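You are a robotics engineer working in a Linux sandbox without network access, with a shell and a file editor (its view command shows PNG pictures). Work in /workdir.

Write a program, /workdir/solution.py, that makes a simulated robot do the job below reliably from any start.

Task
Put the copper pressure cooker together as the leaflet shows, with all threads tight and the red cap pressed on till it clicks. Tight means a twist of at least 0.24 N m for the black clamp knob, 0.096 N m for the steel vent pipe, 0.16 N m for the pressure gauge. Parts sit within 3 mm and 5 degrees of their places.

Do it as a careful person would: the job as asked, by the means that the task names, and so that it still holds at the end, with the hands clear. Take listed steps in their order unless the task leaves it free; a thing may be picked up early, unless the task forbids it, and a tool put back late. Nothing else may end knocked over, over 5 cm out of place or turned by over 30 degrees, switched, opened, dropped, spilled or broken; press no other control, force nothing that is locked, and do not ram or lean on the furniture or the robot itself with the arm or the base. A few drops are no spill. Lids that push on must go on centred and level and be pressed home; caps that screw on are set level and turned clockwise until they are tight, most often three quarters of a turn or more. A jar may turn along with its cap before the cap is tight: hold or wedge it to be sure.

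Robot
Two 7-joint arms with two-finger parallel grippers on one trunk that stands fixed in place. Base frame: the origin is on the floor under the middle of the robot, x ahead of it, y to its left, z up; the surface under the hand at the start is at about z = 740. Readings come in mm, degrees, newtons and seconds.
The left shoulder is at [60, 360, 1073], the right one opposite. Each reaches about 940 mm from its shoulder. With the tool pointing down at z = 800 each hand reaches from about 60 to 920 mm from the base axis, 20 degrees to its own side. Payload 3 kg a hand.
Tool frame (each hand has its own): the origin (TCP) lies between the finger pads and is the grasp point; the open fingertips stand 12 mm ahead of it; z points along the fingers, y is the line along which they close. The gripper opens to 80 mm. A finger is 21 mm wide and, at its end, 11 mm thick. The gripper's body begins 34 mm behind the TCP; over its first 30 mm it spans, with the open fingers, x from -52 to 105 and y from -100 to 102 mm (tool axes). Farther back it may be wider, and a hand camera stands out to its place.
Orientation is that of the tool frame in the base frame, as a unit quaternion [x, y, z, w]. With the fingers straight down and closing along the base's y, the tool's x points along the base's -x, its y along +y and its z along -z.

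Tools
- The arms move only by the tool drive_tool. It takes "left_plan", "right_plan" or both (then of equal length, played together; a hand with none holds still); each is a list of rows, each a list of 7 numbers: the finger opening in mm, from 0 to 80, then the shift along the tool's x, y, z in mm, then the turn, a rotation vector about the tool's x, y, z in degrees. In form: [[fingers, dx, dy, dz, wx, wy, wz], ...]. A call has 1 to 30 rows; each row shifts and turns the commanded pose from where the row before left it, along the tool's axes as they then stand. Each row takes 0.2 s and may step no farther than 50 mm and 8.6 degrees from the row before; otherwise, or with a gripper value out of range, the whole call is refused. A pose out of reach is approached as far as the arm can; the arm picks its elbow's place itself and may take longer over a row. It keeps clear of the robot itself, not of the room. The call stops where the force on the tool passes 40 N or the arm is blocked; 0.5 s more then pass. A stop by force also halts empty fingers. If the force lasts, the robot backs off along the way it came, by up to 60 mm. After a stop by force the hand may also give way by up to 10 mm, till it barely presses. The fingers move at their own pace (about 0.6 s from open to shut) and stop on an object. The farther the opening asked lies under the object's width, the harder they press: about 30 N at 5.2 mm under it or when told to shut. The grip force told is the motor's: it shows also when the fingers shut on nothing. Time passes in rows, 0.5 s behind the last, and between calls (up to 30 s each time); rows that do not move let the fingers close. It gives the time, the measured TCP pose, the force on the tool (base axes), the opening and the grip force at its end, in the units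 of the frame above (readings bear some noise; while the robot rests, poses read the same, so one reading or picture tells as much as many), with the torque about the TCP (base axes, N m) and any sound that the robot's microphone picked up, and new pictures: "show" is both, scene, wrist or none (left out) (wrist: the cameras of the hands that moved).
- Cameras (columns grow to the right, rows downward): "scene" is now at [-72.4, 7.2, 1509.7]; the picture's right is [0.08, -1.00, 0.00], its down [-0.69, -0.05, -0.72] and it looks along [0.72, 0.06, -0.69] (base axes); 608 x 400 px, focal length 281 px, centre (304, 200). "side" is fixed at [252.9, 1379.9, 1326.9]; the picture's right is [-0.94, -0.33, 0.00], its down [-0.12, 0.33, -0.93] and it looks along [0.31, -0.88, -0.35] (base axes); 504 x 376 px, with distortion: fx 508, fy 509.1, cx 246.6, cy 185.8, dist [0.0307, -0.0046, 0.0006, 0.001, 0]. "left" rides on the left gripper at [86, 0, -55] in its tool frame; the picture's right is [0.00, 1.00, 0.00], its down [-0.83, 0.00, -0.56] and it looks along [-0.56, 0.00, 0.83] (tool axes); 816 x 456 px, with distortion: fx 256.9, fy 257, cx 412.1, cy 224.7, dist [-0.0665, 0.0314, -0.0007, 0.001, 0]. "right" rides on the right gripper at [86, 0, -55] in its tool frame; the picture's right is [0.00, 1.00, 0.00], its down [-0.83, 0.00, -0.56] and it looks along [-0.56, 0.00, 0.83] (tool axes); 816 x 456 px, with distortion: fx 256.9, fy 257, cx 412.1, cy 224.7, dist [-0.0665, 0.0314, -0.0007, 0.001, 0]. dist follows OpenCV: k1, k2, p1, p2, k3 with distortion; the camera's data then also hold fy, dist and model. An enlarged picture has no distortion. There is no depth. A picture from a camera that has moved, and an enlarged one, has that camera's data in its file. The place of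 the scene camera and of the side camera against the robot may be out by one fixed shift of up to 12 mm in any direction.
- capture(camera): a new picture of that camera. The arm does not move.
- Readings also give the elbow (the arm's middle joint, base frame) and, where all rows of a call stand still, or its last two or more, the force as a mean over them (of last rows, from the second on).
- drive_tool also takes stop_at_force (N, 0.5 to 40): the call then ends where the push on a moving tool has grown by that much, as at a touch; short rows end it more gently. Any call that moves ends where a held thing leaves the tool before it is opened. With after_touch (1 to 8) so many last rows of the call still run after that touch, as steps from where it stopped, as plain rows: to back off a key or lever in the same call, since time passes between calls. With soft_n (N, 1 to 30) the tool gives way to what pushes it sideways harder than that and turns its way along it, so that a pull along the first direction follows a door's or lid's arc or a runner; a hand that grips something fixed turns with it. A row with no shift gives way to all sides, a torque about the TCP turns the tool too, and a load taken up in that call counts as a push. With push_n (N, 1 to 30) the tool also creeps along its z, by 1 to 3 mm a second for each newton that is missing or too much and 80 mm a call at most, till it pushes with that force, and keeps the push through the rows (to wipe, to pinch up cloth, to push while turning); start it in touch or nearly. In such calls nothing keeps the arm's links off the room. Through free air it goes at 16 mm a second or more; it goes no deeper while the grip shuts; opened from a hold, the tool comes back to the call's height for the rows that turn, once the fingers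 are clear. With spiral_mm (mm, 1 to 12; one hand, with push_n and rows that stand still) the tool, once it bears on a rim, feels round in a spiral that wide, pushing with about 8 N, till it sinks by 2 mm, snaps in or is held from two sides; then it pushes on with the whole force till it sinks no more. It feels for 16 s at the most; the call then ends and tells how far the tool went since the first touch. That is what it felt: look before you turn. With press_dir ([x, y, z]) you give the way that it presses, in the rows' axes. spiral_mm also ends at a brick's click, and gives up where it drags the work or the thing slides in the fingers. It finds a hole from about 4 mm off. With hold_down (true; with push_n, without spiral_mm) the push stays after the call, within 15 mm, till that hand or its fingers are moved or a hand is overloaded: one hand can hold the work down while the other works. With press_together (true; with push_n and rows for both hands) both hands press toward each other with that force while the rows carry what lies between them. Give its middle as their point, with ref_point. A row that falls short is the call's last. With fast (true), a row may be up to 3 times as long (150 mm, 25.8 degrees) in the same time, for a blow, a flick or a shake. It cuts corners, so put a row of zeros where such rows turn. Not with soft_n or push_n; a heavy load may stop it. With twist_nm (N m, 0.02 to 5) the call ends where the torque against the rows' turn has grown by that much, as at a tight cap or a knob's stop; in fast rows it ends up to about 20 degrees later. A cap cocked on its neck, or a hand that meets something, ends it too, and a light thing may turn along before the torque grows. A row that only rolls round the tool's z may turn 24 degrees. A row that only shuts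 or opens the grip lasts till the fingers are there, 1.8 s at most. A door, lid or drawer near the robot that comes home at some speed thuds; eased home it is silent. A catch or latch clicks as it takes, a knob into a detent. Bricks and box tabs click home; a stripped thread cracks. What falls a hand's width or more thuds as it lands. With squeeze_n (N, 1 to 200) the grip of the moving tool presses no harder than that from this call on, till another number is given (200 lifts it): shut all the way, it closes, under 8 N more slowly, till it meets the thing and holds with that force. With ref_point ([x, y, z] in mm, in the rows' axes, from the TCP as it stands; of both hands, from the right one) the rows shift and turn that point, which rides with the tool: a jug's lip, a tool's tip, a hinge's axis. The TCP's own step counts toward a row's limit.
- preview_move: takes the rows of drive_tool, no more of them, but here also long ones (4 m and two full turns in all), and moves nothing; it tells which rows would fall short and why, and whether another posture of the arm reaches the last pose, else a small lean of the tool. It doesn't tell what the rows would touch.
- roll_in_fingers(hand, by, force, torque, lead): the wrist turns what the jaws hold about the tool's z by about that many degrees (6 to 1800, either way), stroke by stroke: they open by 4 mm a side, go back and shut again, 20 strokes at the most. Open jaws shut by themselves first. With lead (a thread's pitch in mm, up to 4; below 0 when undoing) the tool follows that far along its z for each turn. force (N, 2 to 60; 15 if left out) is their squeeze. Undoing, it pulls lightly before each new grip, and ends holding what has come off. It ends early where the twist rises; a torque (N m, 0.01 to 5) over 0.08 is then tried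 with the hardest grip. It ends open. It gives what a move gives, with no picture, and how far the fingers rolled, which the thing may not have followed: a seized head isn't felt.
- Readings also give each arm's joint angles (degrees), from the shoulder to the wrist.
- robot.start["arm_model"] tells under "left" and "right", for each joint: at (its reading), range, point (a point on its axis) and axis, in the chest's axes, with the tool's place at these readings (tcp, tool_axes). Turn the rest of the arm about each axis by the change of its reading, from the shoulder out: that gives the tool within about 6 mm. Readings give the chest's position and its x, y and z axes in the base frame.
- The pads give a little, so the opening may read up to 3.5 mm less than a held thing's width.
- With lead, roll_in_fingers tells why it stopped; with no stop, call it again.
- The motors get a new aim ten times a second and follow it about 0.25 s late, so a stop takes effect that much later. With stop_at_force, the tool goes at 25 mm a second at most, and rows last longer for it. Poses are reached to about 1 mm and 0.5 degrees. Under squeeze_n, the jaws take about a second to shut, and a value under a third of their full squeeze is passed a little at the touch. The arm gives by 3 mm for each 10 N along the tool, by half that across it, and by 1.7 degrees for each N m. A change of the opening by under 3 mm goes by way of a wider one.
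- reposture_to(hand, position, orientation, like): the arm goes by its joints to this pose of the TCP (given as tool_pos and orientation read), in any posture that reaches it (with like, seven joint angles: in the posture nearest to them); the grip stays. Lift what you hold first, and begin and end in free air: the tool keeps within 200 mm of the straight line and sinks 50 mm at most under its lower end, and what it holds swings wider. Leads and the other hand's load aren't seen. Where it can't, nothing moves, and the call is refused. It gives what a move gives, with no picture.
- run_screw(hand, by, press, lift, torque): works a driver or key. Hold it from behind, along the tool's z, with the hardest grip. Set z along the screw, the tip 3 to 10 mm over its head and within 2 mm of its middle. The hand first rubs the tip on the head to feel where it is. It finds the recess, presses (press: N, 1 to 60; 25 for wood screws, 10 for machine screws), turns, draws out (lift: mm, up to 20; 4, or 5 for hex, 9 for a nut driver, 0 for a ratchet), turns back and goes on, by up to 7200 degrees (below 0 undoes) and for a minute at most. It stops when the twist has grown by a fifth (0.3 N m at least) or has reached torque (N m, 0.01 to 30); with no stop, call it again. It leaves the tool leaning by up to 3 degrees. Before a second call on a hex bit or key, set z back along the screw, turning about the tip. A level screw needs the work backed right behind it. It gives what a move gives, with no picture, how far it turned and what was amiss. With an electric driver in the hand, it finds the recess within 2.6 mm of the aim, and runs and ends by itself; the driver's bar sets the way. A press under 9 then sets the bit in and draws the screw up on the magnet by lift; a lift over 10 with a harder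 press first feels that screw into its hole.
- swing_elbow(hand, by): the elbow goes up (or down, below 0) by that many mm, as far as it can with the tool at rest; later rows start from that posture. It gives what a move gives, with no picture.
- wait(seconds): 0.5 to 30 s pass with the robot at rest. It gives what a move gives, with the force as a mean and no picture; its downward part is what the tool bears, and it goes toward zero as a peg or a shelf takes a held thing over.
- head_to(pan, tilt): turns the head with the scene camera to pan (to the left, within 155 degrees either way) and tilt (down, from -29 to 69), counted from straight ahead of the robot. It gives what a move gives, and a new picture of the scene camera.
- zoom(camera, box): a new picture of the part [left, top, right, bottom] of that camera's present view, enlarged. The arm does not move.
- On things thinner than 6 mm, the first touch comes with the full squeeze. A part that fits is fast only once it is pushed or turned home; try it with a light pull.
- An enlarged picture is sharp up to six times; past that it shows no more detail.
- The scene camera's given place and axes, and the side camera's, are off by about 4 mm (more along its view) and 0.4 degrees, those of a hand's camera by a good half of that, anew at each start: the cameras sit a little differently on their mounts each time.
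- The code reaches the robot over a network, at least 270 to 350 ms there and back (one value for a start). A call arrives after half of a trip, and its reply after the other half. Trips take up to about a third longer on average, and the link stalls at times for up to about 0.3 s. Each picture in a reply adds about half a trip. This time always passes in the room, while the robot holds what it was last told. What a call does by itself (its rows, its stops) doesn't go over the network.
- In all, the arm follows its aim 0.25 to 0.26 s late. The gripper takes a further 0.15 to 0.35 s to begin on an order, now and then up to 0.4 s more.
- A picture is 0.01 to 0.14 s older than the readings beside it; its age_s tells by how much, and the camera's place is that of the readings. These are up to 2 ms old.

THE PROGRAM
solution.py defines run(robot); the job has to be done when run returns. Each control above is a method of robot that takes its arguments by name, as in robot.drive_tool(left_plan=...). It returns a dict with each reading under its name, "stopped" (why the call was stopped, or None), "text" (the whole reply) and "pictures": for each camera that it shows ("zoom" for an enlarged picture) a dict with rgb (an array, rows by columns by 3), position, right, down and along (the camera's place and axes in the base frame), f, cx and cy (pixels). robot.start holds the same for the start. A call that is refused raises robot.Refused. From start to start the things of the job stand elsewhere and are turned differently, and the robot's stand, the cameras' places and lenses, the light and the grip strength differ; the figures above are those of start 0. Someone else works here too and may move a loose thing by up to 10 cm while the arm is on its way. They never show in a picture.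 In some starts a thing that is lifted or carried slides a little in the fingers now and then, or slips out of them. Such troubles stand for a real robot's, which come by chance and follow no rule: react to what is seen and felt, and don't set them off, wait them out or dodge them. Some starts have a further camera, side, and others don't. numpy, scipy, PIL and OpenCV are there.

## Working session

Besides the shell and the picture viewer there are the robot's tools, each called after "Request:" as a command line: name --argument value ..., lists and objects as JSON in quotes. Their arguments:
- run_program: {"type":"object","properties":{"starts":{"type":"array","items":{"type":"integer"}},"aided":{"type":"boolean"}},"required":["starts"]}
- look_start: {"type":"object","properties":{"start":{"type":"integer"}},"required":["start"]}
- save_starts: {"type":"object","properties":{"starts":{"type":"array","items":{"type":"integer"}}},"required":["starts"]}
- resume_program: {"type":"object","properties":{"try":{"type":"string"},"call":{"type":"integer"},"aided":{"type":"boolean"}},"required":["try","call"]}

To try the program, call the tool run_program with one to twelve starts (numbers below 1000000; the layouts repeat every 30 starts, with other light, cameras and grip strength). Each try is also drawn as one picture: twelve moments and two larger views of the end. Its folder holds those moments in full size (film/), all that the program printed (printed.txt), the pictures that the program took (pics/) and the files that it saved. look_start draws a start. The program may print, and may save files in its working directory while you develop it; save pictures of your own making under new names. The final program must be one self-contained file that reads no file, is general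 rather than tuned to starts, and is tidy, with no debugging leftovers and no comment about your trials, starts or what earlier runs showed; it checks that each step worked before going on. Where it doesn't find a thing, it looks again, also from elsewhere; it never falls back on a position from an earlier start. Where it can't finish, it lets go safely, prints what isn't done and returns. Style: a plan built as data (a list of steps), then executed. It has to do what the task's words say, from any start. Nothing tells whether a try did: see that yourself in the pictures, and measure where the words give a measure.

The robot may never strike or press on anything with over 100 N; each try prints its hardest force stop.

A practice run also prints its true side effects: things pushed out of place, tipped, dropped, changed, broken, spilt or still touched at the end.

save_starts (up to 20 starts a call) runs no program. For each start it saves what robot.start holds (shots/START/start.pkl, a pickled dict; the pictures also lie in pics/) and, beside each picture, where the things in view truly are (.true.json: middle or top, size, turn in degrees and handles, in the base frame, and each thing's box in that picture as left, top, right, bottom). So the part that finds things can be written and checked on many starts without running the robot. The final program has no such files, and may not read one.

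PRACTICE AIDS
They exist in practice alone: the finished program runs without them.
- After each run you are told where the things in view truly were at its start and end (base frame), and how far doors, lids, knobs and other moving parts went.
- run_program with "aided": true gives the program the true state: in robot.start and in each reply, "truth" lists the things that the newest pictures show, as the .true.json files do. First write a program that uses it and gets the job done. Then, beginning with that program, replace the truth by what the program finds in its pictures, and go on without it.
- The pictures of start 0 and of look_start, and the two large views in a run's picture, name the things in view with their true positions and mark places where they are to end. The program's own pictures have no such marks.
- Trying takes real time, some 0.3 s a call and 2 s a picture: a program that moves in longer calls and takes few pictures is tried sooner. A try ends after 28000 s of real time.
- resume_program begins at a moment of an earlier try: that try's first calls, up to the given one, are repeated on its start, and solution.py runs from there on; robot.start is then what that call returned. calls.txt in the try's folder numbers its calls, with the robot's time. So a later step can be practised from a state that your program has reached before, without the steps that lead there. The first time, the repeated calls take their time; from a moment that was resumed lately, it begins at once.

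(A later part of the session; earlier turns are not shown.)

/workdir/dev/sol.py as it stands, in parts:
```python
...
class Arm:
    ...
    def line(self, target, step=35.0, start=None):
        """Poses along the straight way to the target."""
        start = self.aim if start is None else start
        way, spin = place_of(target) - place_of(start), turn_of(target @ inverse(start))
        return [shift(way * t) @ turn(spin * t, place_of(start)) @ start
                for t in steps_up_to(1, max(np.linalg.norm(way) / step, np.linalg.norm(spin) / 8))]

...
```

Request:
run_program --starts '[18,19,30,31,32,33,34,35,36,47]' --aided true

```text
start 18: the program ran to its end; ended at 2105 s after 949 calls; force stops 0; side effects: none; picture: runs/030_start18/film.png
truly, at the start (base frame, mm): copper cooker pot middle [740.0, 146.0, 800.0], turned -90.0 degrees; cross trivet middle [835.0, 351.0, 748.0], turned -45.0 degrees; steel steamer insert middle [885.0, -45.0, 771.0], turned -81.0 degrees; blue sealing ring middle [687.0, 470.0, 745.0], turned -122.0 degrees; steel cooker lid middle [646.0, -233.0, 764.0], turned -134.0 degrees; brass valve weight middle [555.0, 270.0, 757.0], turned 170.0 degrees; black clamp knob middle [701.0, 466.0, 749.0], turned 5.0 degrees; black clamp knob middle [613.0, 298.0, 757.0], turned 73.0 degrees; steel vent pipe middle [589.0, 200.0, 764.0], turned -103.0 degrees; red safety cap middle [551.0, 80.0, 748.0], turned -29.0 degrees; pressure gauge middle [593.0, 21.0, 771.0], turned -90.0 degrees
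truly, at the end (base frame, mm): copper cooker pot middle [740.0, 145.0, 800.0], turned -92.0 degrees; cross trivet middle [739.0, 144.0, 753.0], turned -2.0 degrees; steel steamer insert middle [741.0, 144.0, 792.0], turned -39.0 degrees; blue sealing ring middle [740.0, 146.0, 835.0], turned -140.0 degrees; steel cooker lid middle [739.0, 145.0, 858.0], turned -92.0 degrees; brass valve weight middle [712.0, 190.0, 884.0], turned 105.0 degrees; black clamp knob middle [736.0, 35.0, 854.0], turned -21.0 degrees; black clamp knob middle [745.0, 255.0, 854.0], turned -78.0 degrees; steel vent pipe middle [711.0, 190.0, 870.0], turned -106.0 degrees; red safety cap middle [707.0, 103.0, 862.0], turned 70.0 degrees; pressure gauge middle [792.0, 143.0, 877.0], turned -26.0 degrees
mount ring: the left hand was stopped on its way.
mount cap: the left hand was stopped on its way.
mount gauge: the left hand was stopped on its way.

start 19: the program ran to its end; ended at 2137 s after 977 calls; force stops 0; side effects: none; picture: runs/030_start19/film.png
truly, at the start (base frame, mm): copper cooker pot middle [740.0, 4.0, 800.0], turned -90.0 degrees; cross trivet middle [851.0, 239.0, 748.0], turned -47.0 degrees; steel steamer insert middle [885.0, -166.0, 771.0], turned -90.0 degrees; blue sealing ring middle [695.0, 279.0, 745.0], turned -64.0 degrees; steel cooker lid middle [714.0, -305.0, 764.0], turned -29.0 degrees; brass valve weight middle [546.0, 136.0, 753.0], turned -48.0 degrees; black clamp knob middle [705.0, 264.0, 749.0], turned 88.0 degrees; black clamp knob middle [571.0, 209.0, 749.0], turned 138.0 degrees; steel vent pipe middle [651.0, 299.0, 756.0], turned 113.0 degrees; red safety cap middle [593.0, -71.0, 756.0], turned -90.0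 degrees; pressure gauge middle [593.0, -121.0, 771.0], turned -90.0 degrees
truly, at the end (base frame, mm): copper cooker pot middle [742.0, 3.0, 800.0], turned -92.0 degrees; cross trivet middle [742.0, 3.0, 753.0], turned -3.0 degrees; steel steamer insert middle [741.0, 4.0, 792.0], turned -77.0 degrees; blue sealing ring middle [742.0, 3.0, 835.0], turned -54.0 degrees; steel cooker lid middle [742.0, 3.0, 858.0], turned -92.0 degrees; brass valve weight middle [649.0, -11.0, 753.0], turned -6.0 degrees; black clamp knob middle [746.0, 113.0, 854.0], turned -95.0 degrees; black clamp knob middle [737.0, -107.0, 854.0], turned 45.0 degrees; steel vent pipe middle [713.0, 47.0, 870.0], turned 155.0 degrees; red safety cap middle [710.0, -40.0, 862.0], turned -62.0 degrees; pressure gauge middle [795.0, 1.0, 877.0], turned -58.0 degrees
mount ring: the left hand was stopped on its way.
mount weight: the right hand was stopped on its way.
mount weight: no hand can move the weight from where it is.
mount weight: no hand can move the weight from where it is.
mount weight: no hand can move the weight from where it is.
mount weight: no hand can move the weight from where it is.
mount weight: no hand can move the weight from where it is.
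Not done: mount weight

start 30: the program ran to its end; ended at 1167 s after 420 calls; force stops 0; side effects: none; picture: runs/030_start30/film.png
truly, at the start (base frame, mm): copper cooker pot middle [740.0, 146.0, 800.0], turned -90.0 degrees; cross trivet middle [851.0, 349.0, 748.0], turned -47.0 degrees; steel steamer insert middle [883.0, -63.0, 771.0], turned -103.0 degrees; blue sealing ring middle [752.0, 483.0, 745.0], turned -65.0 degrees; steel cooker lid middle [701.0, -266.0, 764.0], turned 127.0 degrees; brass valve weight middle [594.0, 119.0, 761.0], turned -87.0 degrees; black clamp knob middle [584.0, 366.0, 749.0], turned -5.0 degrees; black clamp knob middle [732.0, 499.0, 749.0], turned 54.0 degrees; steel vent pipe middle [597.0, 198.0, 764.0], turned -106.0 degrees; red safety cap middle [576.0, 255.0, 756.0], turned 15.0 degrees; pressure gauge middle [593.0, 21.0, 771.0], turned -90.0 degrees
truly, at the end (base frame, mm): copper cooker pot middle [740.0, 139.0, 800.0], turned -90.0 degrees; cross trivet middle [739.0, 140.0, 753.0], turned 1.0 degrees; steel steamer insert middle [740.0, 139.0, 792.0], turned -73.0 degrees; blue sealing ring middle [655.0, 303.0, 789.0], turned -59.0 degrees; steel cooker lid middle [701.0, -266.0, 764.0], turned 127.0 degrees; brass valve weight middle [594.0, 119.0, 761.0], turned -87.0 degrees; black clamp knob middle [564.0, 358.0, 753.0], turned 14.0 degrees; black clamp knob middle [732.0, 499.0, 749.0], turned 54.0 degrees; steel vent pipe middle [597.0, 198.0, 764.0], turned -106.0 degrees; red safety cap middle [576.0, 255.0, 756.0], turned 15.0 degrees; pressure gauge middle [593.0, 21.0, 771.0], turned -90.0 degrees
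mount trivet: the trivet is not where it was.
mount ring: the left hand was stopped on its way.
mount ring: the left hand was stopped on its way.
mount ring: the left hand was stopped on its way.
mount ring: not found: ring.
mount ring: not found: ring.
mount ring: not found: ring.
Not done: mount ring; mount lid; mount first knob; screw first knob; mount second knob; screw second knob; screw first knob; screw second knob; screw first knob; mount vent pipe; screw vent pipe; mount cap; press cap; mount gauge; screw gauge; mount weight

start 31: the program ran to its end; ended at 1711 s after 672 calls; force stops 0; side effects: none; picture: runs/030_start31/film.png
truly, at the start (base frame, mm): copper cooker pot middle [740.0, 4.0, 800.0], turned -90.0 degrees; cross trivet middle [855.0, 217.0, 748.0], turned -29.0 degrees; steel steamer insert middle [890.0, -174.0, 771.0], turned -70.0 degrees; blue sealing ring middle [690.0, 284.0, 745.0], turned -91.0 degrees; steel cooker lid middle [710.0, -353.0, 764.0], turned 131.0 degrees; brass valve weight middle [593.0, -21.0, 761.0], turned -90.0 degrees; black clamp knob middle [647.0, 198.0, 751.0], turned -77.0 degrees; black clamp knob middle [700.0, 274.0, 749.0], turned -87.0 degrees; steel vent pipe middle [580.0, -215.0, 756.0], turned 50.0 degrees; red safety cap middle [543.0, 73.0, 748.0], turned -126.0 degrees; pressure gauge middle [543.0, -168.0, 763.0], turned 154.0 degrees
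truly, at the end (base frame, mm): copper cooker pot middle [740.0, 3.0, 800.0], turned -92.0 degrees; cross trivet middle [739.0, 4.0, 753.0], turned -1.0 degrees; steel steamer insert middle [742.0, 3.0, 792.0], turned -48.0 degrees; blue sealing ring middle [740.0, 3.0, 835.0], turned -110.0 degrees; steel cooker lid middle [740.0, 4.0, 858.0], turned -92.0 degrees; brass valve weight middle [593.0, -21.0, 761.0], turned -90.0 degrees; black clamp knob middle [737.0, -107.0, 854.0], turned -101.0 degrees; black clamp knob middle [743.0, 113.0, 854.0], turned -171.0 degrees; steel vent pipe middle [660.0, -57.0, 756.0], turned 95.0 degrees; red safety cap middle [543.0, 73.0, 748.0], turned -126.0 degrees; pressure gauge middle [543.0, -168.0, 763.0], turned 154.0 degrees
mount insert: the right hand was stopped on its way.
mount ring: the first knob does not come up.
mount vent pipe: the left hand was stopped on its way.
mount vent pipe: no hand can move the vent pipe from where it is.
mount vent pipe: no hand can move the vent pipe from where it is.
mount vent pipe: no hand can move the vent pipe from where it is.
mount vent pipe: no hand can move the vent pipe from where it is.
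mount vent pipe: no hand can move the vent pipe from where it is.
Not done: mount vent pipe; screw vent pipe; mount cap; press cap; mount gauge; screw gauge; mount weight

start 32: the program ran to its end; ended at 2322 s after 1073 calls; force stops 0; side effects: none; picture: runs/030_start32/film.png
truly, at the start (base frame, mm): copper cooker pot middle [776.0, -31.0, 800.0], turned -90.0 degrees; cross trivet middle [895.0, 178.0, 748.0], turned -53.0 degrees; steel steamer insert middle [921.0, -201.0, 771.0], turned -90.0 degrees; blue sealing ring middle [741.0, 298.0, 745.0], turned -105.0 degrees; steel cooker lid middle [728.0, -317.0, 764.0], turned -23.0 degrees; brass valve weight middle [649.0, 134.0, 757.0], turned -86.0 degrees; black clamp knob middle [650.0, 245.0, 749.0], turned -89.0 degrees; black clamp knob middle [735.0, 320.0, 749.0], turned 154.0 degrees; steel vent pipe middle [683.0, 164.0, 756.0], turned -81.0 degrees; red safety cap middle [626.0, -104.0, 756.0], turned -91.0 degrees; pressure gauge middle [629.0, -156.0, 771.0], turned -90.0 degrees
truly, at the end (base frame, mm): copper cooker pot middle [776.0, -31.0, 800.0], turned -91.0 degrees; cross trivet middle [776.0, -30.0, 753.0], turned 179.0 degrees; steel steamer insert middle [776.0, -32.0, 792.0], turned -61.0 degrees; blue sealing ring middle [776.0, -31.0, 835.0], turned -150.0 degrees; steel cooker lid middle [776.0, -32.0, 858.0], turned -91.0 degrees; brass valve weight middle [690.0, 22.0, 753.0], turned -2.0 degrees; black clamp knob middle [779.0, 79.0, 854.0], turned 177.0 degrees; black clamp knob middle [774.0, -141.0, 854.0], turned 119.0 degrees; steel vent pipe middle [746.0, 12.0, 870.0], turned 15.0 degrees; red safety cap middle [744.0,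 -75.0, 862.0], turned -67.0 degrees; pressure gauge middle [829.0, -33.0, 877.0], turned -91.0 degrees
mount second knob: the second knob is not where it was.
mount weight: the left hand was stopped on its way.
mount weight: no hand can move the weight from where it is.
mount weight: no hand can move the weight from where it is.
mount weight: no hand can move the weight from where it is.
mount weight: no hand can move the weight from where it is.
mount weight: no hand can move the weight from where it is.
Not done: mount weight

start 33: the program ran to its end; ended at 3933 s after 1752 calls; force stops 0; side effects: none; picture: runs/030_start33/film.png
truly, at the start (base frame, mm): copper cooker pot middle [740.0, 4.0, 800.0], turned -90.0 degrees; cross trivet middle [861.0, 225.0, 748.0], turned -41.0 degrees; steel steamer insert middle [885.0, -166.0, 771.0], turned -90.0 degrees; blue sealing ring middle [652.0, 312.0, 745.0], turned -83.0 degrees; steel cooker lid middle [703.0, -303.0, 764.0], turned -14.0 degrees; brass valve weight middle [647.0, 317.0, 753.0], turned 102.0 degrees; black clamp knob middle [583.0, 117.0, 757.0], turned -90.0 degrees; black clamp knob middle [556.0, 205.0, 749.0], turned 17.0 degrees; steel vent pipe middle [801.0, 315.0, 756.0], turned -58.0 degrees; red safety cap middle [593.0, -71.0, 756.0], turned -90.0 degrees; pressure gauge middle [593.0, -121.0, 771.0], turned -90.0 degrees
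truly, at the end (base frame, mm): copper cooker pot middle [740.0, 4.0, 800.0], turned -93.0 degrees; cross trivet middle [739.0, 4.0, 753.0], turned -3.0 degrees; steel steamer insert middle [740.0, 5.0, 792.0], turned -63.0 degrees; blue sealing ring middle [740.0, 4.0, 835.0], turned -101.0 degrees; steel cooker lid middle [741.0, 4.0, 858.0], turned -93.0 degrees; brass valve weight middle [712.0, 49.0, 884.0], turned 67.0 degrees; black clamp knob middle [746.0, 114.0, 854.0], turned -119.0 degrees; black clamp knob middle [735.0, -106.0, 854.0], turned -8.0 degrees; steel vent pipe middle [713.0, 49.0, 870.0], turned -35.0 degrees; red safety cap middle [708.0, -37.0, 862.0], turned -64.0 degrees; pressure gauge middle [794.0, 2.0, 877.0], turned 156.0 degrees
mount lid: the right hand was stopped on its way.
mount vent pipe: the left hand was stopped on its way.
mount vent pipe: not found: vent pipe.
mount cap: the cap does not come up.
mount gauge: the right hand was stopped on its way.
mount weight: the weight met something over its place.
mount weight: not found: weight.
mount weight: not found: weight.
mount weight: not found: weight.
mount weight: not found: weight.
mount weight: not found: weight.
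Not done: mount weight

start 34: the program ran to its end; ended at 1898 s after 861 calls; force stops 0; side effects: none; picture: runs/030_start34/film.png
truly, at the start (base frame, mm): copper cooker pot middle [776.0, 40.0, 800.0], turned -90.0 degrees; cross trivet middle [871.0, 245.0, 748.0], turned -45.0 degrees; steel steamer insert middle [921.0, -130.0, 771.0], turned -90.0 degrees; blue sealing ring middle [698.0, 344.0, 745.0], turned -73.0 degrees; steel cooker lid middle [726.0, -270.0, 764.0], turned -17.0 degrees; brass valve weight middle [583.0, 199.0, 753.0], turned -143.0 degrees; black clamp knob middle [678.0, 302.0, 749.0], turned -6.0 degrees; black clamp knob middle [818.0, 362.0, 749.0], turned 80.0 degrees; steel vent pipe middle [692.0, 369.0, 756.0], turned -18.0 degrees; red safety cap middle [593.0, 130.0, 752.0], turned -32.0 degrees; pressure gauge middle [629.0, -85.0, 771.0], turned -90.0 degrees
truly, at the end (base frame, mm): copper cooker pot middle [776.0, 40.0, 800.0], turned -90.0 degrees; cross trivet middle [775.0, 40.0, 753.0], turned -90.0 degrees; steel steamer insert middle [776.0, 40.0, 792.0], turned -45.0 degrees; blue sealing ring middle [775.0, 39.0, 835.0], turned -74.0 degrees; steel cooker lid middle [775.0, 39.0, 858.0], turned -90.0 degrees; brass valve weight middle [746.0, 83.0, 884.0], turned 152.0 degrees; black clamp knob middle [776.0, 150.0, 854.0], turned -104.0 degrees; black clamp knob middle [775.0, -70.0, 854.0], turned 46.0 degrees; steel vent pipe middle [745.0, 83.0, 870.0], turned 23.0 degrees; red safety cap middle [745.0, -4.0, 862.0], turned -103.0 degrees; pressure gauge middle [828.0, 39.0, 877.0], turned 23.0 degrees
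mount trivet: the trivet does not come up.

start 35: the program ran to its end; ended at 2061 s after 932 calls; force stops 0; side effects: none; picture: runs/030_start35/film.png
truly, at the start (base frame, mm): copper cooker pot middle [740.0, -66.0, 800.0], turned -90.0 degrees; cross trivet middle [881.0, 154.0, 748.0], turned 145.0 degrees; steel steamer insert middle [885.0, -236.0, 771.0], turned -90.0 degrees; blue sealing ring middle [683.0, 262.0, 745.0], turned -118.0 degrees; steel cooker lid middle [695.0, -354.0, 764.0], turned -19.0 degrees; brass valve weight middle [595.0, -73.0, 761.0], turned -89.0 degrees; black clamp knob middle [656.0, 122.0, 749.0], turned 17.0 degrees; black clamp knob middle [703.0, 237.0, 749.0], turned 43.0 degrees; steel vent pipe middle [573.0, 131.0, 756.0], turned 0.0 degrees; red safety cap middle [545.0, -131.0, 748.0], turned -67.0 degrees; pressure gauge middle [593.0, -191.0, 771.0], turned -90.0 degrees
truly, at the end (base frame, mm): copper cooker pot middle [740.0, -67.0, 800.0], turned -91.0 degrees; cross trivet middle [739.0, -67.0, 753.0], turned 180.0 degrees; steel steamer insert middle [740.0, -66.0, 792.0], turned -45.0 degrees; blue sealing ring middle [739.0, -67.0, 835.0], turned -134.0 degrees; steel cooker lid middle [740.0, -67.0, 858.0], turned -91.0 degrees; brass valve weight middle [709.0, -22.0, 884.0], turned -30.0 degrees; black clamp knob middle [741.0, 43.0, 854.0], turned -98.0 degrees; black clamp knob middle [739.0, -177.0, 854.0], turned -15.0 degrees; steel vent pipe middle [710.0, -23.0, 870.0], turned 70.0 degrees; red safety cap middle [709.0, -110.0, 862.0], turned 8.0 degrees; pressure gauge middle [793.0, -67.0, 877.0], turned -41.0 degrees
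mount first knob: the first knob does not come up.
mount second knob: the left hand was stopped on its way.

start 36: the program ran to its end; ended at 3704 s after 1573 calls; force stops 0; side effects: cooker weight on the floor; picture: runs/030_start36/film.png
truly, at the start (base frame, mm): copper cooker pot middle [776.0, 110.0, 800.0], turned -90.0 degrees; cross trivet middle [894.0, 319.0, 748.0], turned -45.0 degrees; steel steamer insert middle [887.0, -109.0, 771.0], turned -69.0 degrees; blue sealing ring middle [738.0, 435.0, 745.0], turned -96.0 degrees; steel cooker lid middle [715.0, -281.0, 764.0], turned -57.0 degrees; brass valve weight middle [629.0, 85.0, 761.0], turned -90.0 degrees; black clamp knob middle [597.0, 330.0, 749.0], turned 177.0 degrees; black clamp knob middle [642.0, 430.0, 751.0], turned 47.0 degrees; steel vent pipe middle [585.0, 199.0, 756.0], turned 176.0 degrees; red safety cap middle [577.0, 49.0, 748.0], turned -159.0 degrees; pressure gauge middle [629.0, -15.0, 771.0], turned -90.0 degrees
truly, at the end (base frame, mm): copper cooker pot middle [775.0, 108.0, 800.0], turned -91.0 degrees; cross trivet middle [774.0, 108.0, 753.0], turned -91.0 degrees; steel steamer insert middle [775.0, 108.0, 792.0], turned -40.0 degrees; blue sealing ring middle [774.0, 108.0, 835.0], turned -128.0 degrees; steel cooker lid middle [775.0, 109.0, 858.0], turned -91.0 degrees; brass valve weight middle [1091.0, 348.0, 13.0], turned -38.0 degrees; black clamp knob middle [777.0, 218.0, 854.0], turned 147.0 degrees; black clamp knob middle [773.0, -2.0, 854.0], turned 133.0 degrees; steel vent pipe middle [745.0, 153.0, 870.0], turned 175.0 degrees; red safety cap middle [744.0, 66.0, 862.0], turned 155.0 degrees; pressure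 gauge middle [828.0, 108.0, 877.0], turned 46.0 degrees
screw first knob: the right hand was stopped on its way.
mount gauge: the left hand was stopped on its way.
mount weight: the left hand was stopped on its way.
mount weight: not found: weight.
mount weight: not found: weight.
mount weight: not found: weight.
mount weight: not found: weight.
mount weight: not found: weight.
Not done: mount weight

start 47: the program ran to its end; ended at 2100 s after 927 calls; force stops 0; side effects: none; picture: runs/030_start47/film.png
truly, at the start (base frame, mm): copper cooker pot middle [740.0, 146.0, 800.0], turned -90.0 degrees; cross trivet middle [891.0, 372.0, 748.0], turned -43.0 degrees; steel steamer insert middle [895.0, -63.0, 771.0], turned -122.0 degrees; blue sealing ring middle [681.0, 415.0, 745.0], turned -88.0 degrees; steel cooker lid middle [702.0, -243.0, 764.0], turned -134.0 degrees; brass valve weight middle [680.0, 407.0, 753.0], turned 9.0 degrees; black clamp knob middle [607.0, 313.0, 749.0], turned -113.0 degrees; black clamp knob middle [562.0, 380.0, 749.0], turned 35.0 degrees; steel vent pipe middle [572.0, 497.0, 756.0], turned -7.0 degrees; red safety cap middle [593.0, 71.0, 756.0], turned -90.0 degrees; pressure gauge middle [600.0, -91.0, 763.0], turned -55.0 degrees
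truly, at the end (base frame, mm): copper cooker pot middle [740.0, 142.0, 800.0], turned -91.0 degrees; cross trivet middle [740.0, 143.0, 753.0], turned -92.0 degrees; steel steamer insert middle [741.0, 143.0, 792.0], turned -78.0 degrees; blue sealing ring middle [739.0, 142.0, 835.0], turned -119.0 degrees; steel cooker lid middle [740.0, 142.0, 858.0], turned -91.0 degrees; brass valve weight middle [712.0, 186.0, 884.0], turned -8.0 degrees; black clamp knob middle [743.0, 252.0, 854.0], turned 131.0 degrees; black clamp knob middle [738.0, 32.0, 854.0], turned -67.0 degrees; steel vent pipe middle [711.0, 186.0, 870.0], turned 22.0 degrees; red safety cap middle [709.0, 100.0, 862.0], turned 179.0 degrees; pressure gauge middle [793.0, 142.0, 877.0], turned 169.0 degrees
mount lid: the right hand was stopped on its way.
mount first knob: the left hand was stopped on its way.
mount gauge: the right hand was stopped on its way.
```

```bash
cd /workdir; for f in runs/030_start*/log.txt; do echo "== $f"; grep -E "FORCED|TROUBLE|left the tool|stopped in|fallen|CRASH|Traceback" $f | cut -c1-200 | awk '!s[substr($0,index($0,"]"))]++'; done
```

```text
== runs/030_start18/log.txt
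[396s c147 cpu165]   FORCED DROP ring [687.1 469.6 794.6] T0.3 y0.0
[396s c147 cpu165]   TROUBLE the left hand was stopped on its way
[1387s c643 cpu304]   FORCED DROP cap [550.5  79.7 818.7] T0.3 y0.1
[1590s c738 cpu331]   FORCED DROP gauge [768.7 127.4 910.3] T0.4 y50.8
== runs/030_start19/log.txt
[381s c141 cpu168]   FORCED DROP ring [694.3 277.6 793.8] T0.5 y0.2
[381s c141 cpu168]   TROUBLE the left hand was stopped on its way
[1857s c853 cpu338]   FORCED DROP weight [670.   70.7 890.5] T0.3 y-78.4
[1857s c853 cpu338]   TROUBLE the right hand was stopped on its way
[1916s c881 cpu354]   TROUBLE no hand can move the weight from where it is
== runs/030_start30/log.txt
[214s c57 cpu139]   TROUBLE the trivet is not where it was
[473s c173 cpu207]   FORCED DROP ring [744.2 344.6 890.9] T0.4 y-11.7
[473s c173 cpu207]   TROUBLE the left hand was stopped on its way
[562s c209 cpu229]    ! drive_tool ['heard: thud', 'stopped in row 10 (left hand): the held thing left the tool; the commanded pose is now the measured one']
[639s c242 cpu245]    ! drive_tool ['stopped in row 10 (left hand): the held thing left the tool; the commanded pose is now the measured one']
[689s c267 cpu261]   fallen ring None 
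== runs/030_start31/log.txt
[297s c95 cpu154]   FORCED DROP insert [761.9 -21.6 890. ] T0.2 y26.0
[297s c95 cpu154]   TROUBLE the right hand was stopped on its way
[346s c119 cpu166]   fallen insert [742.5   3.9 761.9] T0.3 y26.0  TRUE insert [742.0, 4.0, 792.0] y-47.0 T0 err[0.6 0.1 0.6]
[422s c135 cpu203]   FORCED DROP first knob [648.4 199.4 768.9] T8.3 y42.4
[422s c135 cpu203]   TROUBLE the first knob does not come up
[1406s c548 cpu370]   FORCED DROP vent pipe [659.9 -58.2 877.6] T0.2 y44.6
[1406s c548 cpu370]   TROUBLE the left hand was stopped on its way
[1467s c576 cpu387]   TROUBLE no hand can move the vent pipe from where it is
== runs/030_start32/log.txt
[852s c368 cpu240]   TROUBLE the second knob is not where it was
[2036s c949 cpu399]   FORCED DROP weight [698.4  72.7 858.7] T12.9 y97.4
[2036s c949 cpu399]   TROUBLE the left hand was stopped on its way
[2095s c977 cpu414]   TROUBLE no hand can move the weight from where it is
== runs/030_start33/log.txt
[466s c189 cpu170]   FORCED DROP lid [ 720.6 -161.9  890.1] T0.4 y-48.7
[466s c189 cpu170]   TROUBLE the right hand was stopped on its way
[1260s c572 cpu276]   FORCED DROP vent pipe [768.3 214.9 891.7] T0.5 y16.1
[1260s c572 cpu276]   TROUBLE the left hand was stopped on its way
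[1904s c872 cpu401]   FORCED DROP cap [594.  -70.8 776. ] T0.4 y0.0
[1904s c872 cpu401]   TROUBLE the cap does not come up
[2100s c964 cpu434]   FORCED DROP gauge [ 623.4 -103.6  909.7] T0.1 y3.9
[2533s c1138 cpu552]   FORCED DROP weight [714.3  49.9 911.7] T0.2 y-32.5
[2533s c1138 cpu552]   TROUBLE the weight met something over its place
== runs/030_start34/log.txt
[260s c78 cpu141]   FORCED DROP trivet [798.4 527.8 765. ] T0.1 y-45.0
[260s c78 cpu141]   TROUBLE the trivet does not come up
== runs/030_start35/log.txt
[508s c217 cpu177]   FORCED DROP first knob [655.  121.8 751.6] T0.3 y17.5
[508s c217 cpu177]   TROUBLE the first knob does not come up
[804s c343 cpu234]   FORCED DROP second knob [726.5 -27.7 916.6] T0.7 y53.2
[804s c343 cpu234]   TROUBLE the left hand was stopped on its way
== runs/030_start36/log.txt
[1345s c547 cpu273]    ! drive_tool ['stopped in row 19 (right hand): the arm was blocked; the commanded pose is now the measured one']
[1345s c547 cpu273]   TROUBLE the right hand was stopped on its way
[1349s c549 cpu274]    ! drive_tool ['stopped in row 4 (right hand): the arm was blocked; the commanded pose is now the measured one']
[1844s c796 cpu329]   FORCED DROP gauge [628.  -15.9 823.4] T0.1 y-0.0
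[1844s c796 cpu329]   TROUBLE the left hand was stopped on its way
[2202s c949 cpu378]   FORCED DROP weight [679.8 116.7 899.2] T0.8 y-26.9
== runs/030_start47/log.txt
[500s c205 cpu182]   FORCED DROP lid [733.5  74.  890.9] T0.4 y-97.9
[500s c205 cpu182]   TROUBLE the right hand was stopped on its way
[548s c229 cpu220]   fallen lid [729.2  50.5 850.6] T12.5 y-100.7  TRUE lid [729.0, 56.0, 875.0] y-101.0 T12 err[ 0.7 -0.2 -0.5]
[666s c272 cpu240]   FORCED DROP first knob [618.8 308.4 830.2] T0.4 y14.1
[666s c272 cpu240]   TROUBLE the left hand was stopped on its way
[1887s c819 cpu453]    ! drive_tool ['stopped in row 20 (right hand): the arm was blocked (forearm on something outside); the commanded pose is now ']
```

```bash
cd /workdir && awk '/\[12[0-9][0-9]s/,/\[14[0-9][0-9]s/' runs/030_start36/log.txt | grep -v "wind" | head -40 | cut -c1-250; echo; grep -n -B12 -A10 "forearm" runs/030_start47/log.txt | grep -v wind | cut -c1-250; ls runs/030_start36 | grep -v jpg; ls runs/030_start36/film
```

```text
[1200s c485 cpu250]   track first knob [775.6 218.  846.2] T0.6 y-51.5 d[ 0.1  0.  -0.2] r[ 0.5 -0.2  0. ] s0.74
[1208s c488 cpu250]   lower 12.0 touch=False F[-0.8  0.2  0.6] [774.8 217.3 865.6]
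[1235s c503 cpu250]   torque 0.385 gf23.1 goal 0.323 turned 2220 0.33 0.44 F [ 0.5 -1.4  0.3]
[1247s c511 cpu251]   track lid [776.5 108.6 833.4] T0.0 y-89.3 d[-0.  -0.2 -0.2] r[ 0.1 -0.   0.3] s0.61
[1247s c511 cpu254]   track first knob [775.9 217.9 844.4] T0.5 y-32.5 d[ 0.9  0.3 -0.5] r[-0.5 -0.3 18.8] s0.73
[1247s c511 cpu254]   INSPECTED first knob [0.5 0.3 0.3] [-0.2  0.  -0. ]  TRUE first knob [776.0, 218.0, 854.0] y148.0 T0 err[-0.2  0.  -0.3]  TRUE pot [776.0, 108.0, 800.0] y-90.0 T0 err[ 0.  -0.4 -0.3]
[1247s c511 cpu254] SCREW second knob
[1247s c511 cpu262]   visit second knob r8s135(7) w35.8 at [776.7  -2.3 844.7]
[1265s c513 cpu262]    ! swing_elbow ['right hand out of reach, approached as far as the arm can: row 1']
[1270s c515 cpu263]   track second knob [776.5  -3.  846.8] T0.4 y-9.8 d[-0.6 -0.8  1.5] r[-0.  -0.4  0.2] s0.78
[1275s c517 cpu264]   track second knob [776.5  -2.3 845.8] T0.3 y-10.0 d[-0.   0.2 -0.3] r[ 0.5 -0.  -0.2] s0.72
[1285s c522 cpu264]   lower 12.0 touch=False F[-0.4 -0.5  0.2] [775.9  -3.5 865.3]
[1318s c538 cpu264]   torque 0.341 gf23.2 goal 0.323 turned 2220 0.13 0.24 0.34 0.34 F [1.2 0.5 0.3]
[1330s c546 cpu266]   track lid [777.  108.5 833.6] T0.1 y-90.0 d[1.  0.1 0.2] r[-0.   0.  -0.7] s0.68
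[1330s c546 cpu270]   track second knob [776.3  -2.2 844.8] T0.4 y14.3 d[ 0.1  0.1 -0.4] r[ 0.4 -0.2 25. ] s0.73
[1330s c546 cpu270]   INSPECTED second knob [ 0.5 -0.3  0.6] [-0.2  0.  -0. ]  TRUE second knob [776.0, -2.0, 854.0] y134.0 T0 err[ 0.3 -0.3  0.1]  TRUE pot [776.0, 108.0, 800.0] y-90.0 T0 err[ 0.7 -0.1 -0.6]
[1330s c546 cpu270] SCREW first knob
[1330s c546 cpu273]   visit first knob l0s240(4) w35.8 at [777.5 218.  843.9]
[1345s c547 cpu273]    ! drive_tool ['stopped in row 19 (right hand): the arm was blocked; the commanded pose is now the measured one']
[1345s c547 cpu273]   TROUBLE the right hand was stopped on its way
[1345s c547 cpu273] RECOVER 
[1349s c549 cpu274]    ! drive_tool ['stopped in row 4 (right hand): the arm was blocked; the commanded pose is now the measured one']
[1351s c550 cpu274]    ! swing_elbow ['right hand out of reach, approached as far as the arm can: row 1']
[1380s c567 cpu275]   large lid [776.5 108.2 833.4] T0.2 y-89.6
[1380s c567 cpu275]   large board [628.3 110.5 739.2] T0.2 y89.9
[1380s c567 cpu275]   large leaflet [1033.8  156.3  740.5] T0.1 y-7.1
[1380s c567 cpu280] SCREW first knob
[1380s c567 cpu286]   visit first knob l8s240(4) w35.8 at [776.3 217.7 843.9]
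[1394s c568 cpu286]    ! swing_elbow ['left hand out of reach, approached as far as the arm can: row 1']
[1397s c570 cpu286]   track first knob [776.  217.2 845.7] T0.6 y-32.6 d[-0.4 -0.3  1.4] r[-0.3 -0.5 -0.1] s0.75
[1402s c572 cpu287]   track first knob [775.8 217.  846.3] T0.8 y-32.6 d[-0.3 -0.3  1.1] r[-0.7 -0.3 -0. ] s0.74

290-[1824s c793 cpu448]   move gauge r39/35s45(8) w37.9 at [793.1 142.  858.6]
291-[1839s c796 cpu449]   track gauge [628.2 -91.5 747.9] T73.7 y-96.6 d[-0.5  0.1  0.1] r[-0.2  0.  -0.1] s0.72
292-[1843s c798 cpu449]   track gauge [628.3 -91.5 748.1] T73.6 y-96.6 d[ 0.1 -0.   0.3] r[-0.  0. -0.] s0.72
293-[1850s c801 cpu449]   lower 12.0 touch=False F[-0.3 -0.9 -1.2] [ 624.3 -131.2  762.1]
294-[1855s c805 cpu449]   hold gauge  d[ 0.  -0.1 -0.3] r[-0.  -0.1  0. ] s0.79 w36.4
295-[1863s c808 cpu451]   track lid [740.2 142.8 834.2] T0.1 y-90.6 d[0.1 0.4 0.2] r[ 0.3  0.1 -0.2] s0.67
296-[1863s c809 cpu451]   hold gauge  d[-0.1  0.   0.2] r[ 0.   0.4 -0.1] s0.84 w36.4
297-[1868s c812 cpu452]   track lid [740.3 142.7 834.1] T0.2 y-90.6 d[ 0.1 -0.2 -0.1] r[0.1 0.  0. ] s0.67
298-[1868s c813 cpu452]   hold gauge  d[ 0. -0. -0.] r[-0.   0.   0.1] s0.84 w36.4
299-[1875s c815 cpu453]   lower 13.7 touch=True F[-0.1 -0.5 -0.7] load [793.8 142.4 858.9] T0.4 y44.5
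301-[1877s c816 cpu453]   set_on [ 0.2 53.7 25. ] T0.4 y90.0 F [-1.8 -1.8  4. ]  
302:[1887s c819 cpu453]    ! drive_tool ['stopped in row 20 (right hand): the arm was blocked (forearm on something outside); the commanded pose is now ']
303-[1887s c819 cpu453]   TROUBLE the right hand was stopped on its way
304-[1887s c819 cpu453] RECOVER 
305-[1892s c822 cpu453]    ! swing_elbow ['right hand out of reach, approached as far as the arm can: row 1']
306-[1909s c832 cpu453]    ! swing_elbow ['left hand out of reach, approached as far as the arm can: row 1']
307-[1921s c840 cpu454]   large lid [740.4 142.7 833.6] T0.3 y-90.3
308-[1921s c840 cpu454]   large board [592.9 146.4 739.9] T0.3 y-89.9
309-[1921s c840 cpu455]   large leaflet [1012.4  147.5  740.6] T0.1 y0.1
310-[1921s c840 cpu460] MOUNT gauge
311-[1935s c846 cpu461]   track lid [740.4 142.4 833.9] T0.3 y-90.6 d[ 0.  -0.2  0.3] r[-0.2  0.1 -0.3] s0.79
312-[1935s c846 cpu462]   track gauge [793.2 142.1 858.4] T0.3 y-0.5 d[-0.2  0.3 -0.2] r[ 0.1  0.  -0. ] s0.70
calls.txt
film
film.png
log.txt
pics
printed.txt
solution.py
views.pkl
00_0s.png
01_79s.png
02_237s.png
03_377s.png
04_605s.png
05_934s.png
06_1282s.png
07_1663s.png
08_2049s.png
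09_2524s.png
10_3106s.png
11_3704s.png
```

View /workdir/runs/030_start47/film.png

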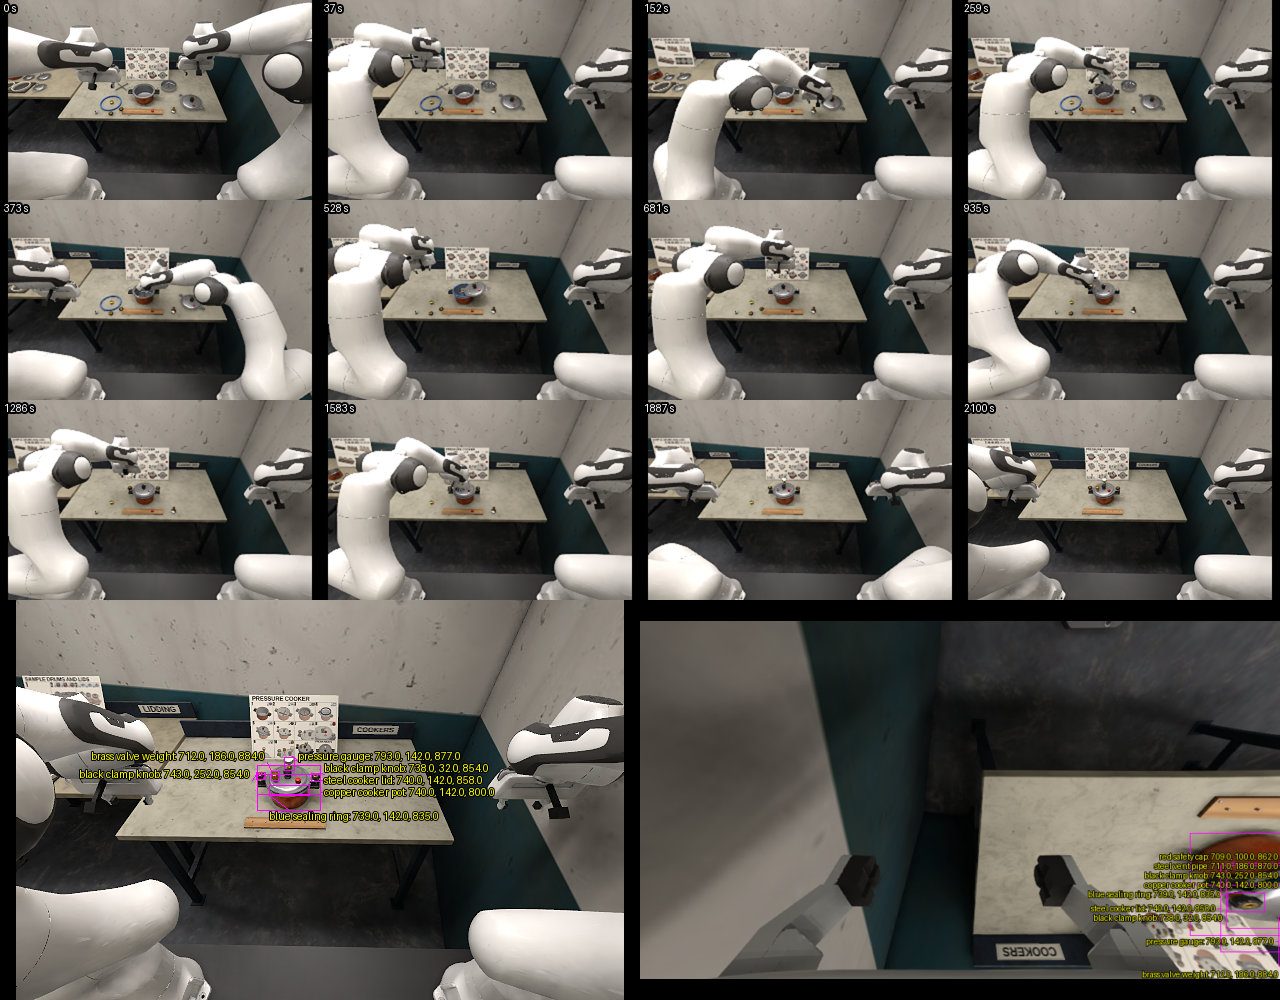

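```bash
cd /workdir && ls runs/030_start47/film; sed -n 812,826p runs/030_start47/calls.txt; ls runs/030_start47/pics | tail -3; cat runs/030_start47/pics/$(ls runs/030_start47/pics | grep json | grep -v true | tail -1); grep -c "blocked" runs/02*/log.txt
```

```text
00_0s.png
01_37s.png
02_152s.png
03_259s.png
04_373s.png
05_528s.png
06_681s.png
07_935s.png
08_1286s.png
09_1583s.png
10_1887s.png
11_2100s.png
812 1868.6 s capture
813 1869.8 s zoom
814 1872.0 s drive_tool
815 1874.6 s drive_tool
816 1876.8 s drive_tool
817 1878.6 s drive_tool
818 1880.6 s drive_tool
819 1886.6 s drive_tool
820 1887.8 s drive_tool
821 1889.8 s drive_tool
822 1891.5 s swing_elbow
823 1894.1 s drive_tool
824 1894.4 s capture
825 1897.0 s drive_tool
826 1897.2 s capture
979_zoom.png
980_left.json
980_left.png
{"position": [816.5, 187.8, 1038.0], "right": [0.003, -1.0, -0.0042], "down": [-0.8283, -0.0048, 0.5601], "along": [-0.5601, 0.0018, -0.8283], "f": 256.9, "cx": 412.1, "cy": 224.7, "fy": 257.0, "dist": [-0.0665, 0.0314, -0.0007, 0.001, 0], "model": "radial", "age_s": 0.023}runs/024_start4/log.txt:0
runs/025_start0/log.txt:0
runs/026_start0/log.txt:0
runs/027_start0/log.txt:0
runs/027_start1/log.txt:0
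runs/027_start17/log.txt:0
runs/027_start2/log.txt:0
runs/027_start3/log.txt:0
runs/027_start4/log.txt:0
runs/027_start5/log.txt:0
runs/027_start6/log.txt:0
runs/027_start7/log.txt:0
runs/028_start14/log.txt:0
runs/028_start8/log.txt:0
runs/029_start10/log.txt:0
runs/029_start11/log.txt:0
runs/029_start12/log.txt:0
runs/029_start13/log.txt:0
runs/029_start14/log.txt:0
runs/029_start15/log.txt:0
runs/029_start16/log.txt:0
runs/029_start37/log.txt:0
runs/029_start8/log.txt:0
runs/029_start9/log.txt:0
```

```bash
cd /workdir && python3 - <<'E'
import cv2,numpy as np
a=[cv2.imread(f'runs/030_start47/film/{f}') for f in ('09_1583s.png','10_1887s.png')]
b=[cv2.imread(f'shots/{n}/pics/000_scene.png') for n in (6,7)]
print(a[0].shape,b[0].shape)
cv2.imwrite('v/wall.jpg',np.vstack([np.hstack([cv2.resize(x,(760,500)) for x in a]),np.hstack([cv2.resize(x,(760,500)) for x in b])]))
E
```

```text
(400, 640, 3) (400, 608, 3)
```

View /workdir/v/wall.jpg

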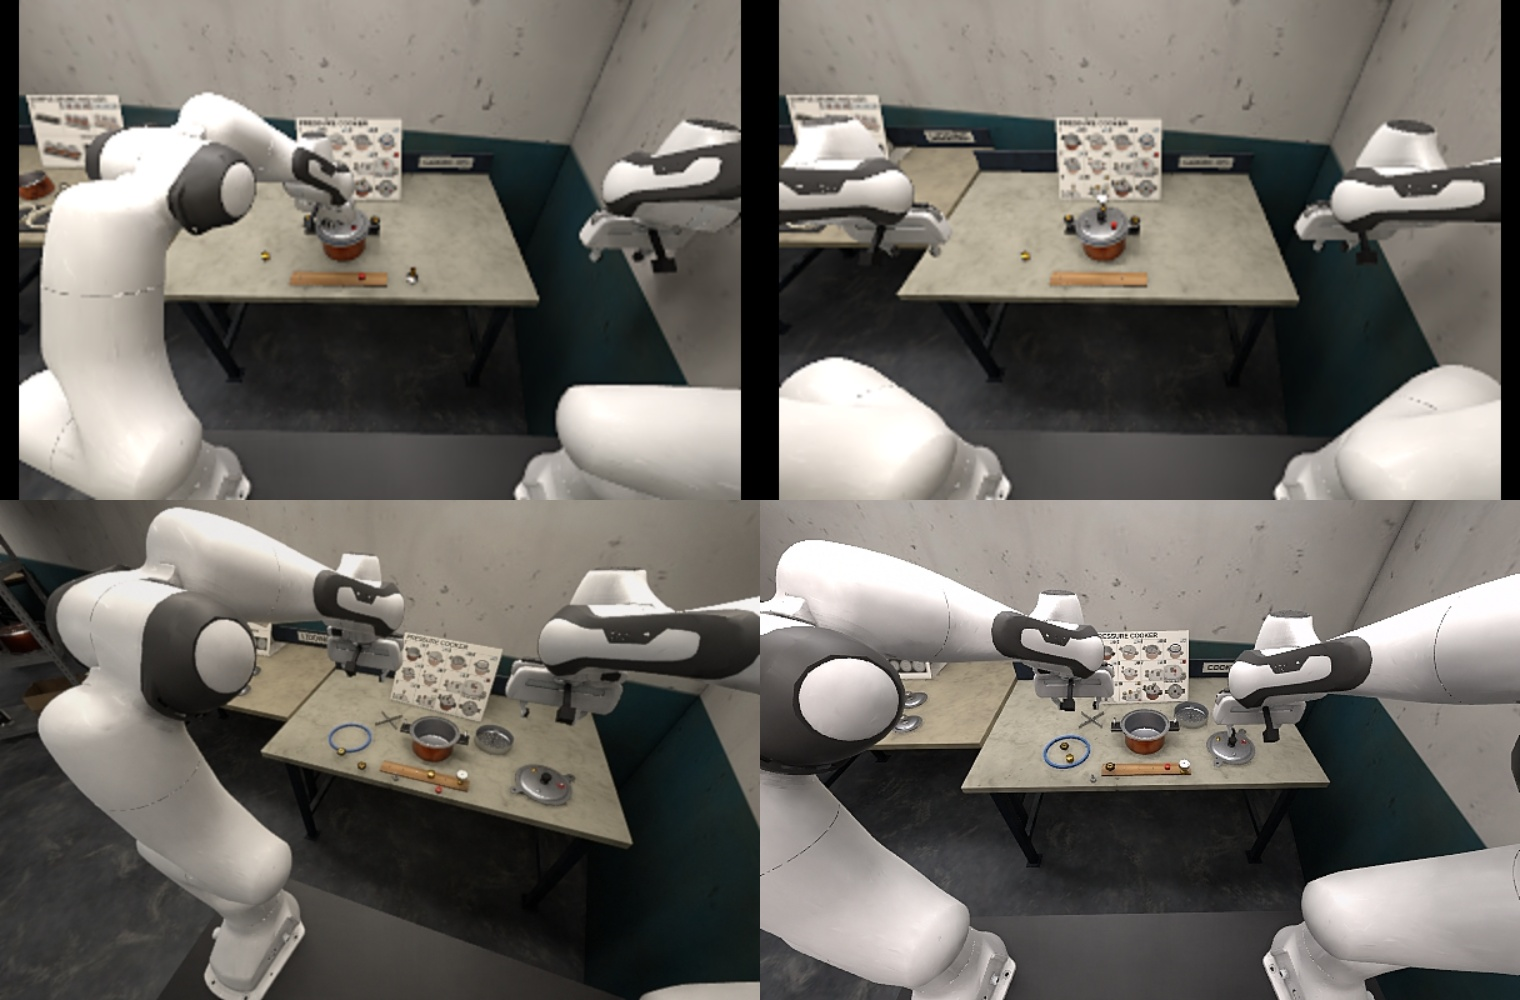

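```bash
cd /workdir && python3 - <<'E'
import cv2,numpy as np,json
for n in (17,):
    im=cv2.imread(f'runs/030_start47/film/10_1887s.png')[:,16:624]
    J=json.load(open('runs/030_start47/pics/000_scene.json')); print(J)
    big=cv2.resize(im[:,380:],None,fx=3,fy=3,interpolation=cv2.INTER_CUBIC)
    big=np.clip(big.astype(float)*1.8,0,255).astype(np.uint8)
    for x in range(380,608,20): cv2.putText(big,str(x),((x-380)*3,12),0,.4,(0,0,255)); cv2.line(big,((x-380)*3,14),((x-380)*3,24),(0,0,255))
    for y in range(0,400,20): cv2.putText(big,str(y),(0,y*3+4),0,.4,(0,0,255))
    cv2.imwrite('v/wall.jpg',big)
E
```

```text
{'position': [-72.5, 1.6, 1509.0], 'right': [0.0176, -0.9998, 0.0], 'down': [-0.6966, -0.0123, -0.7174], 'along': [0.7173, 0.0126, -0.6967], 'f': 263.8, 'cx': 304.0, 'cy': 200.0, 'age_s': 0.045}
```

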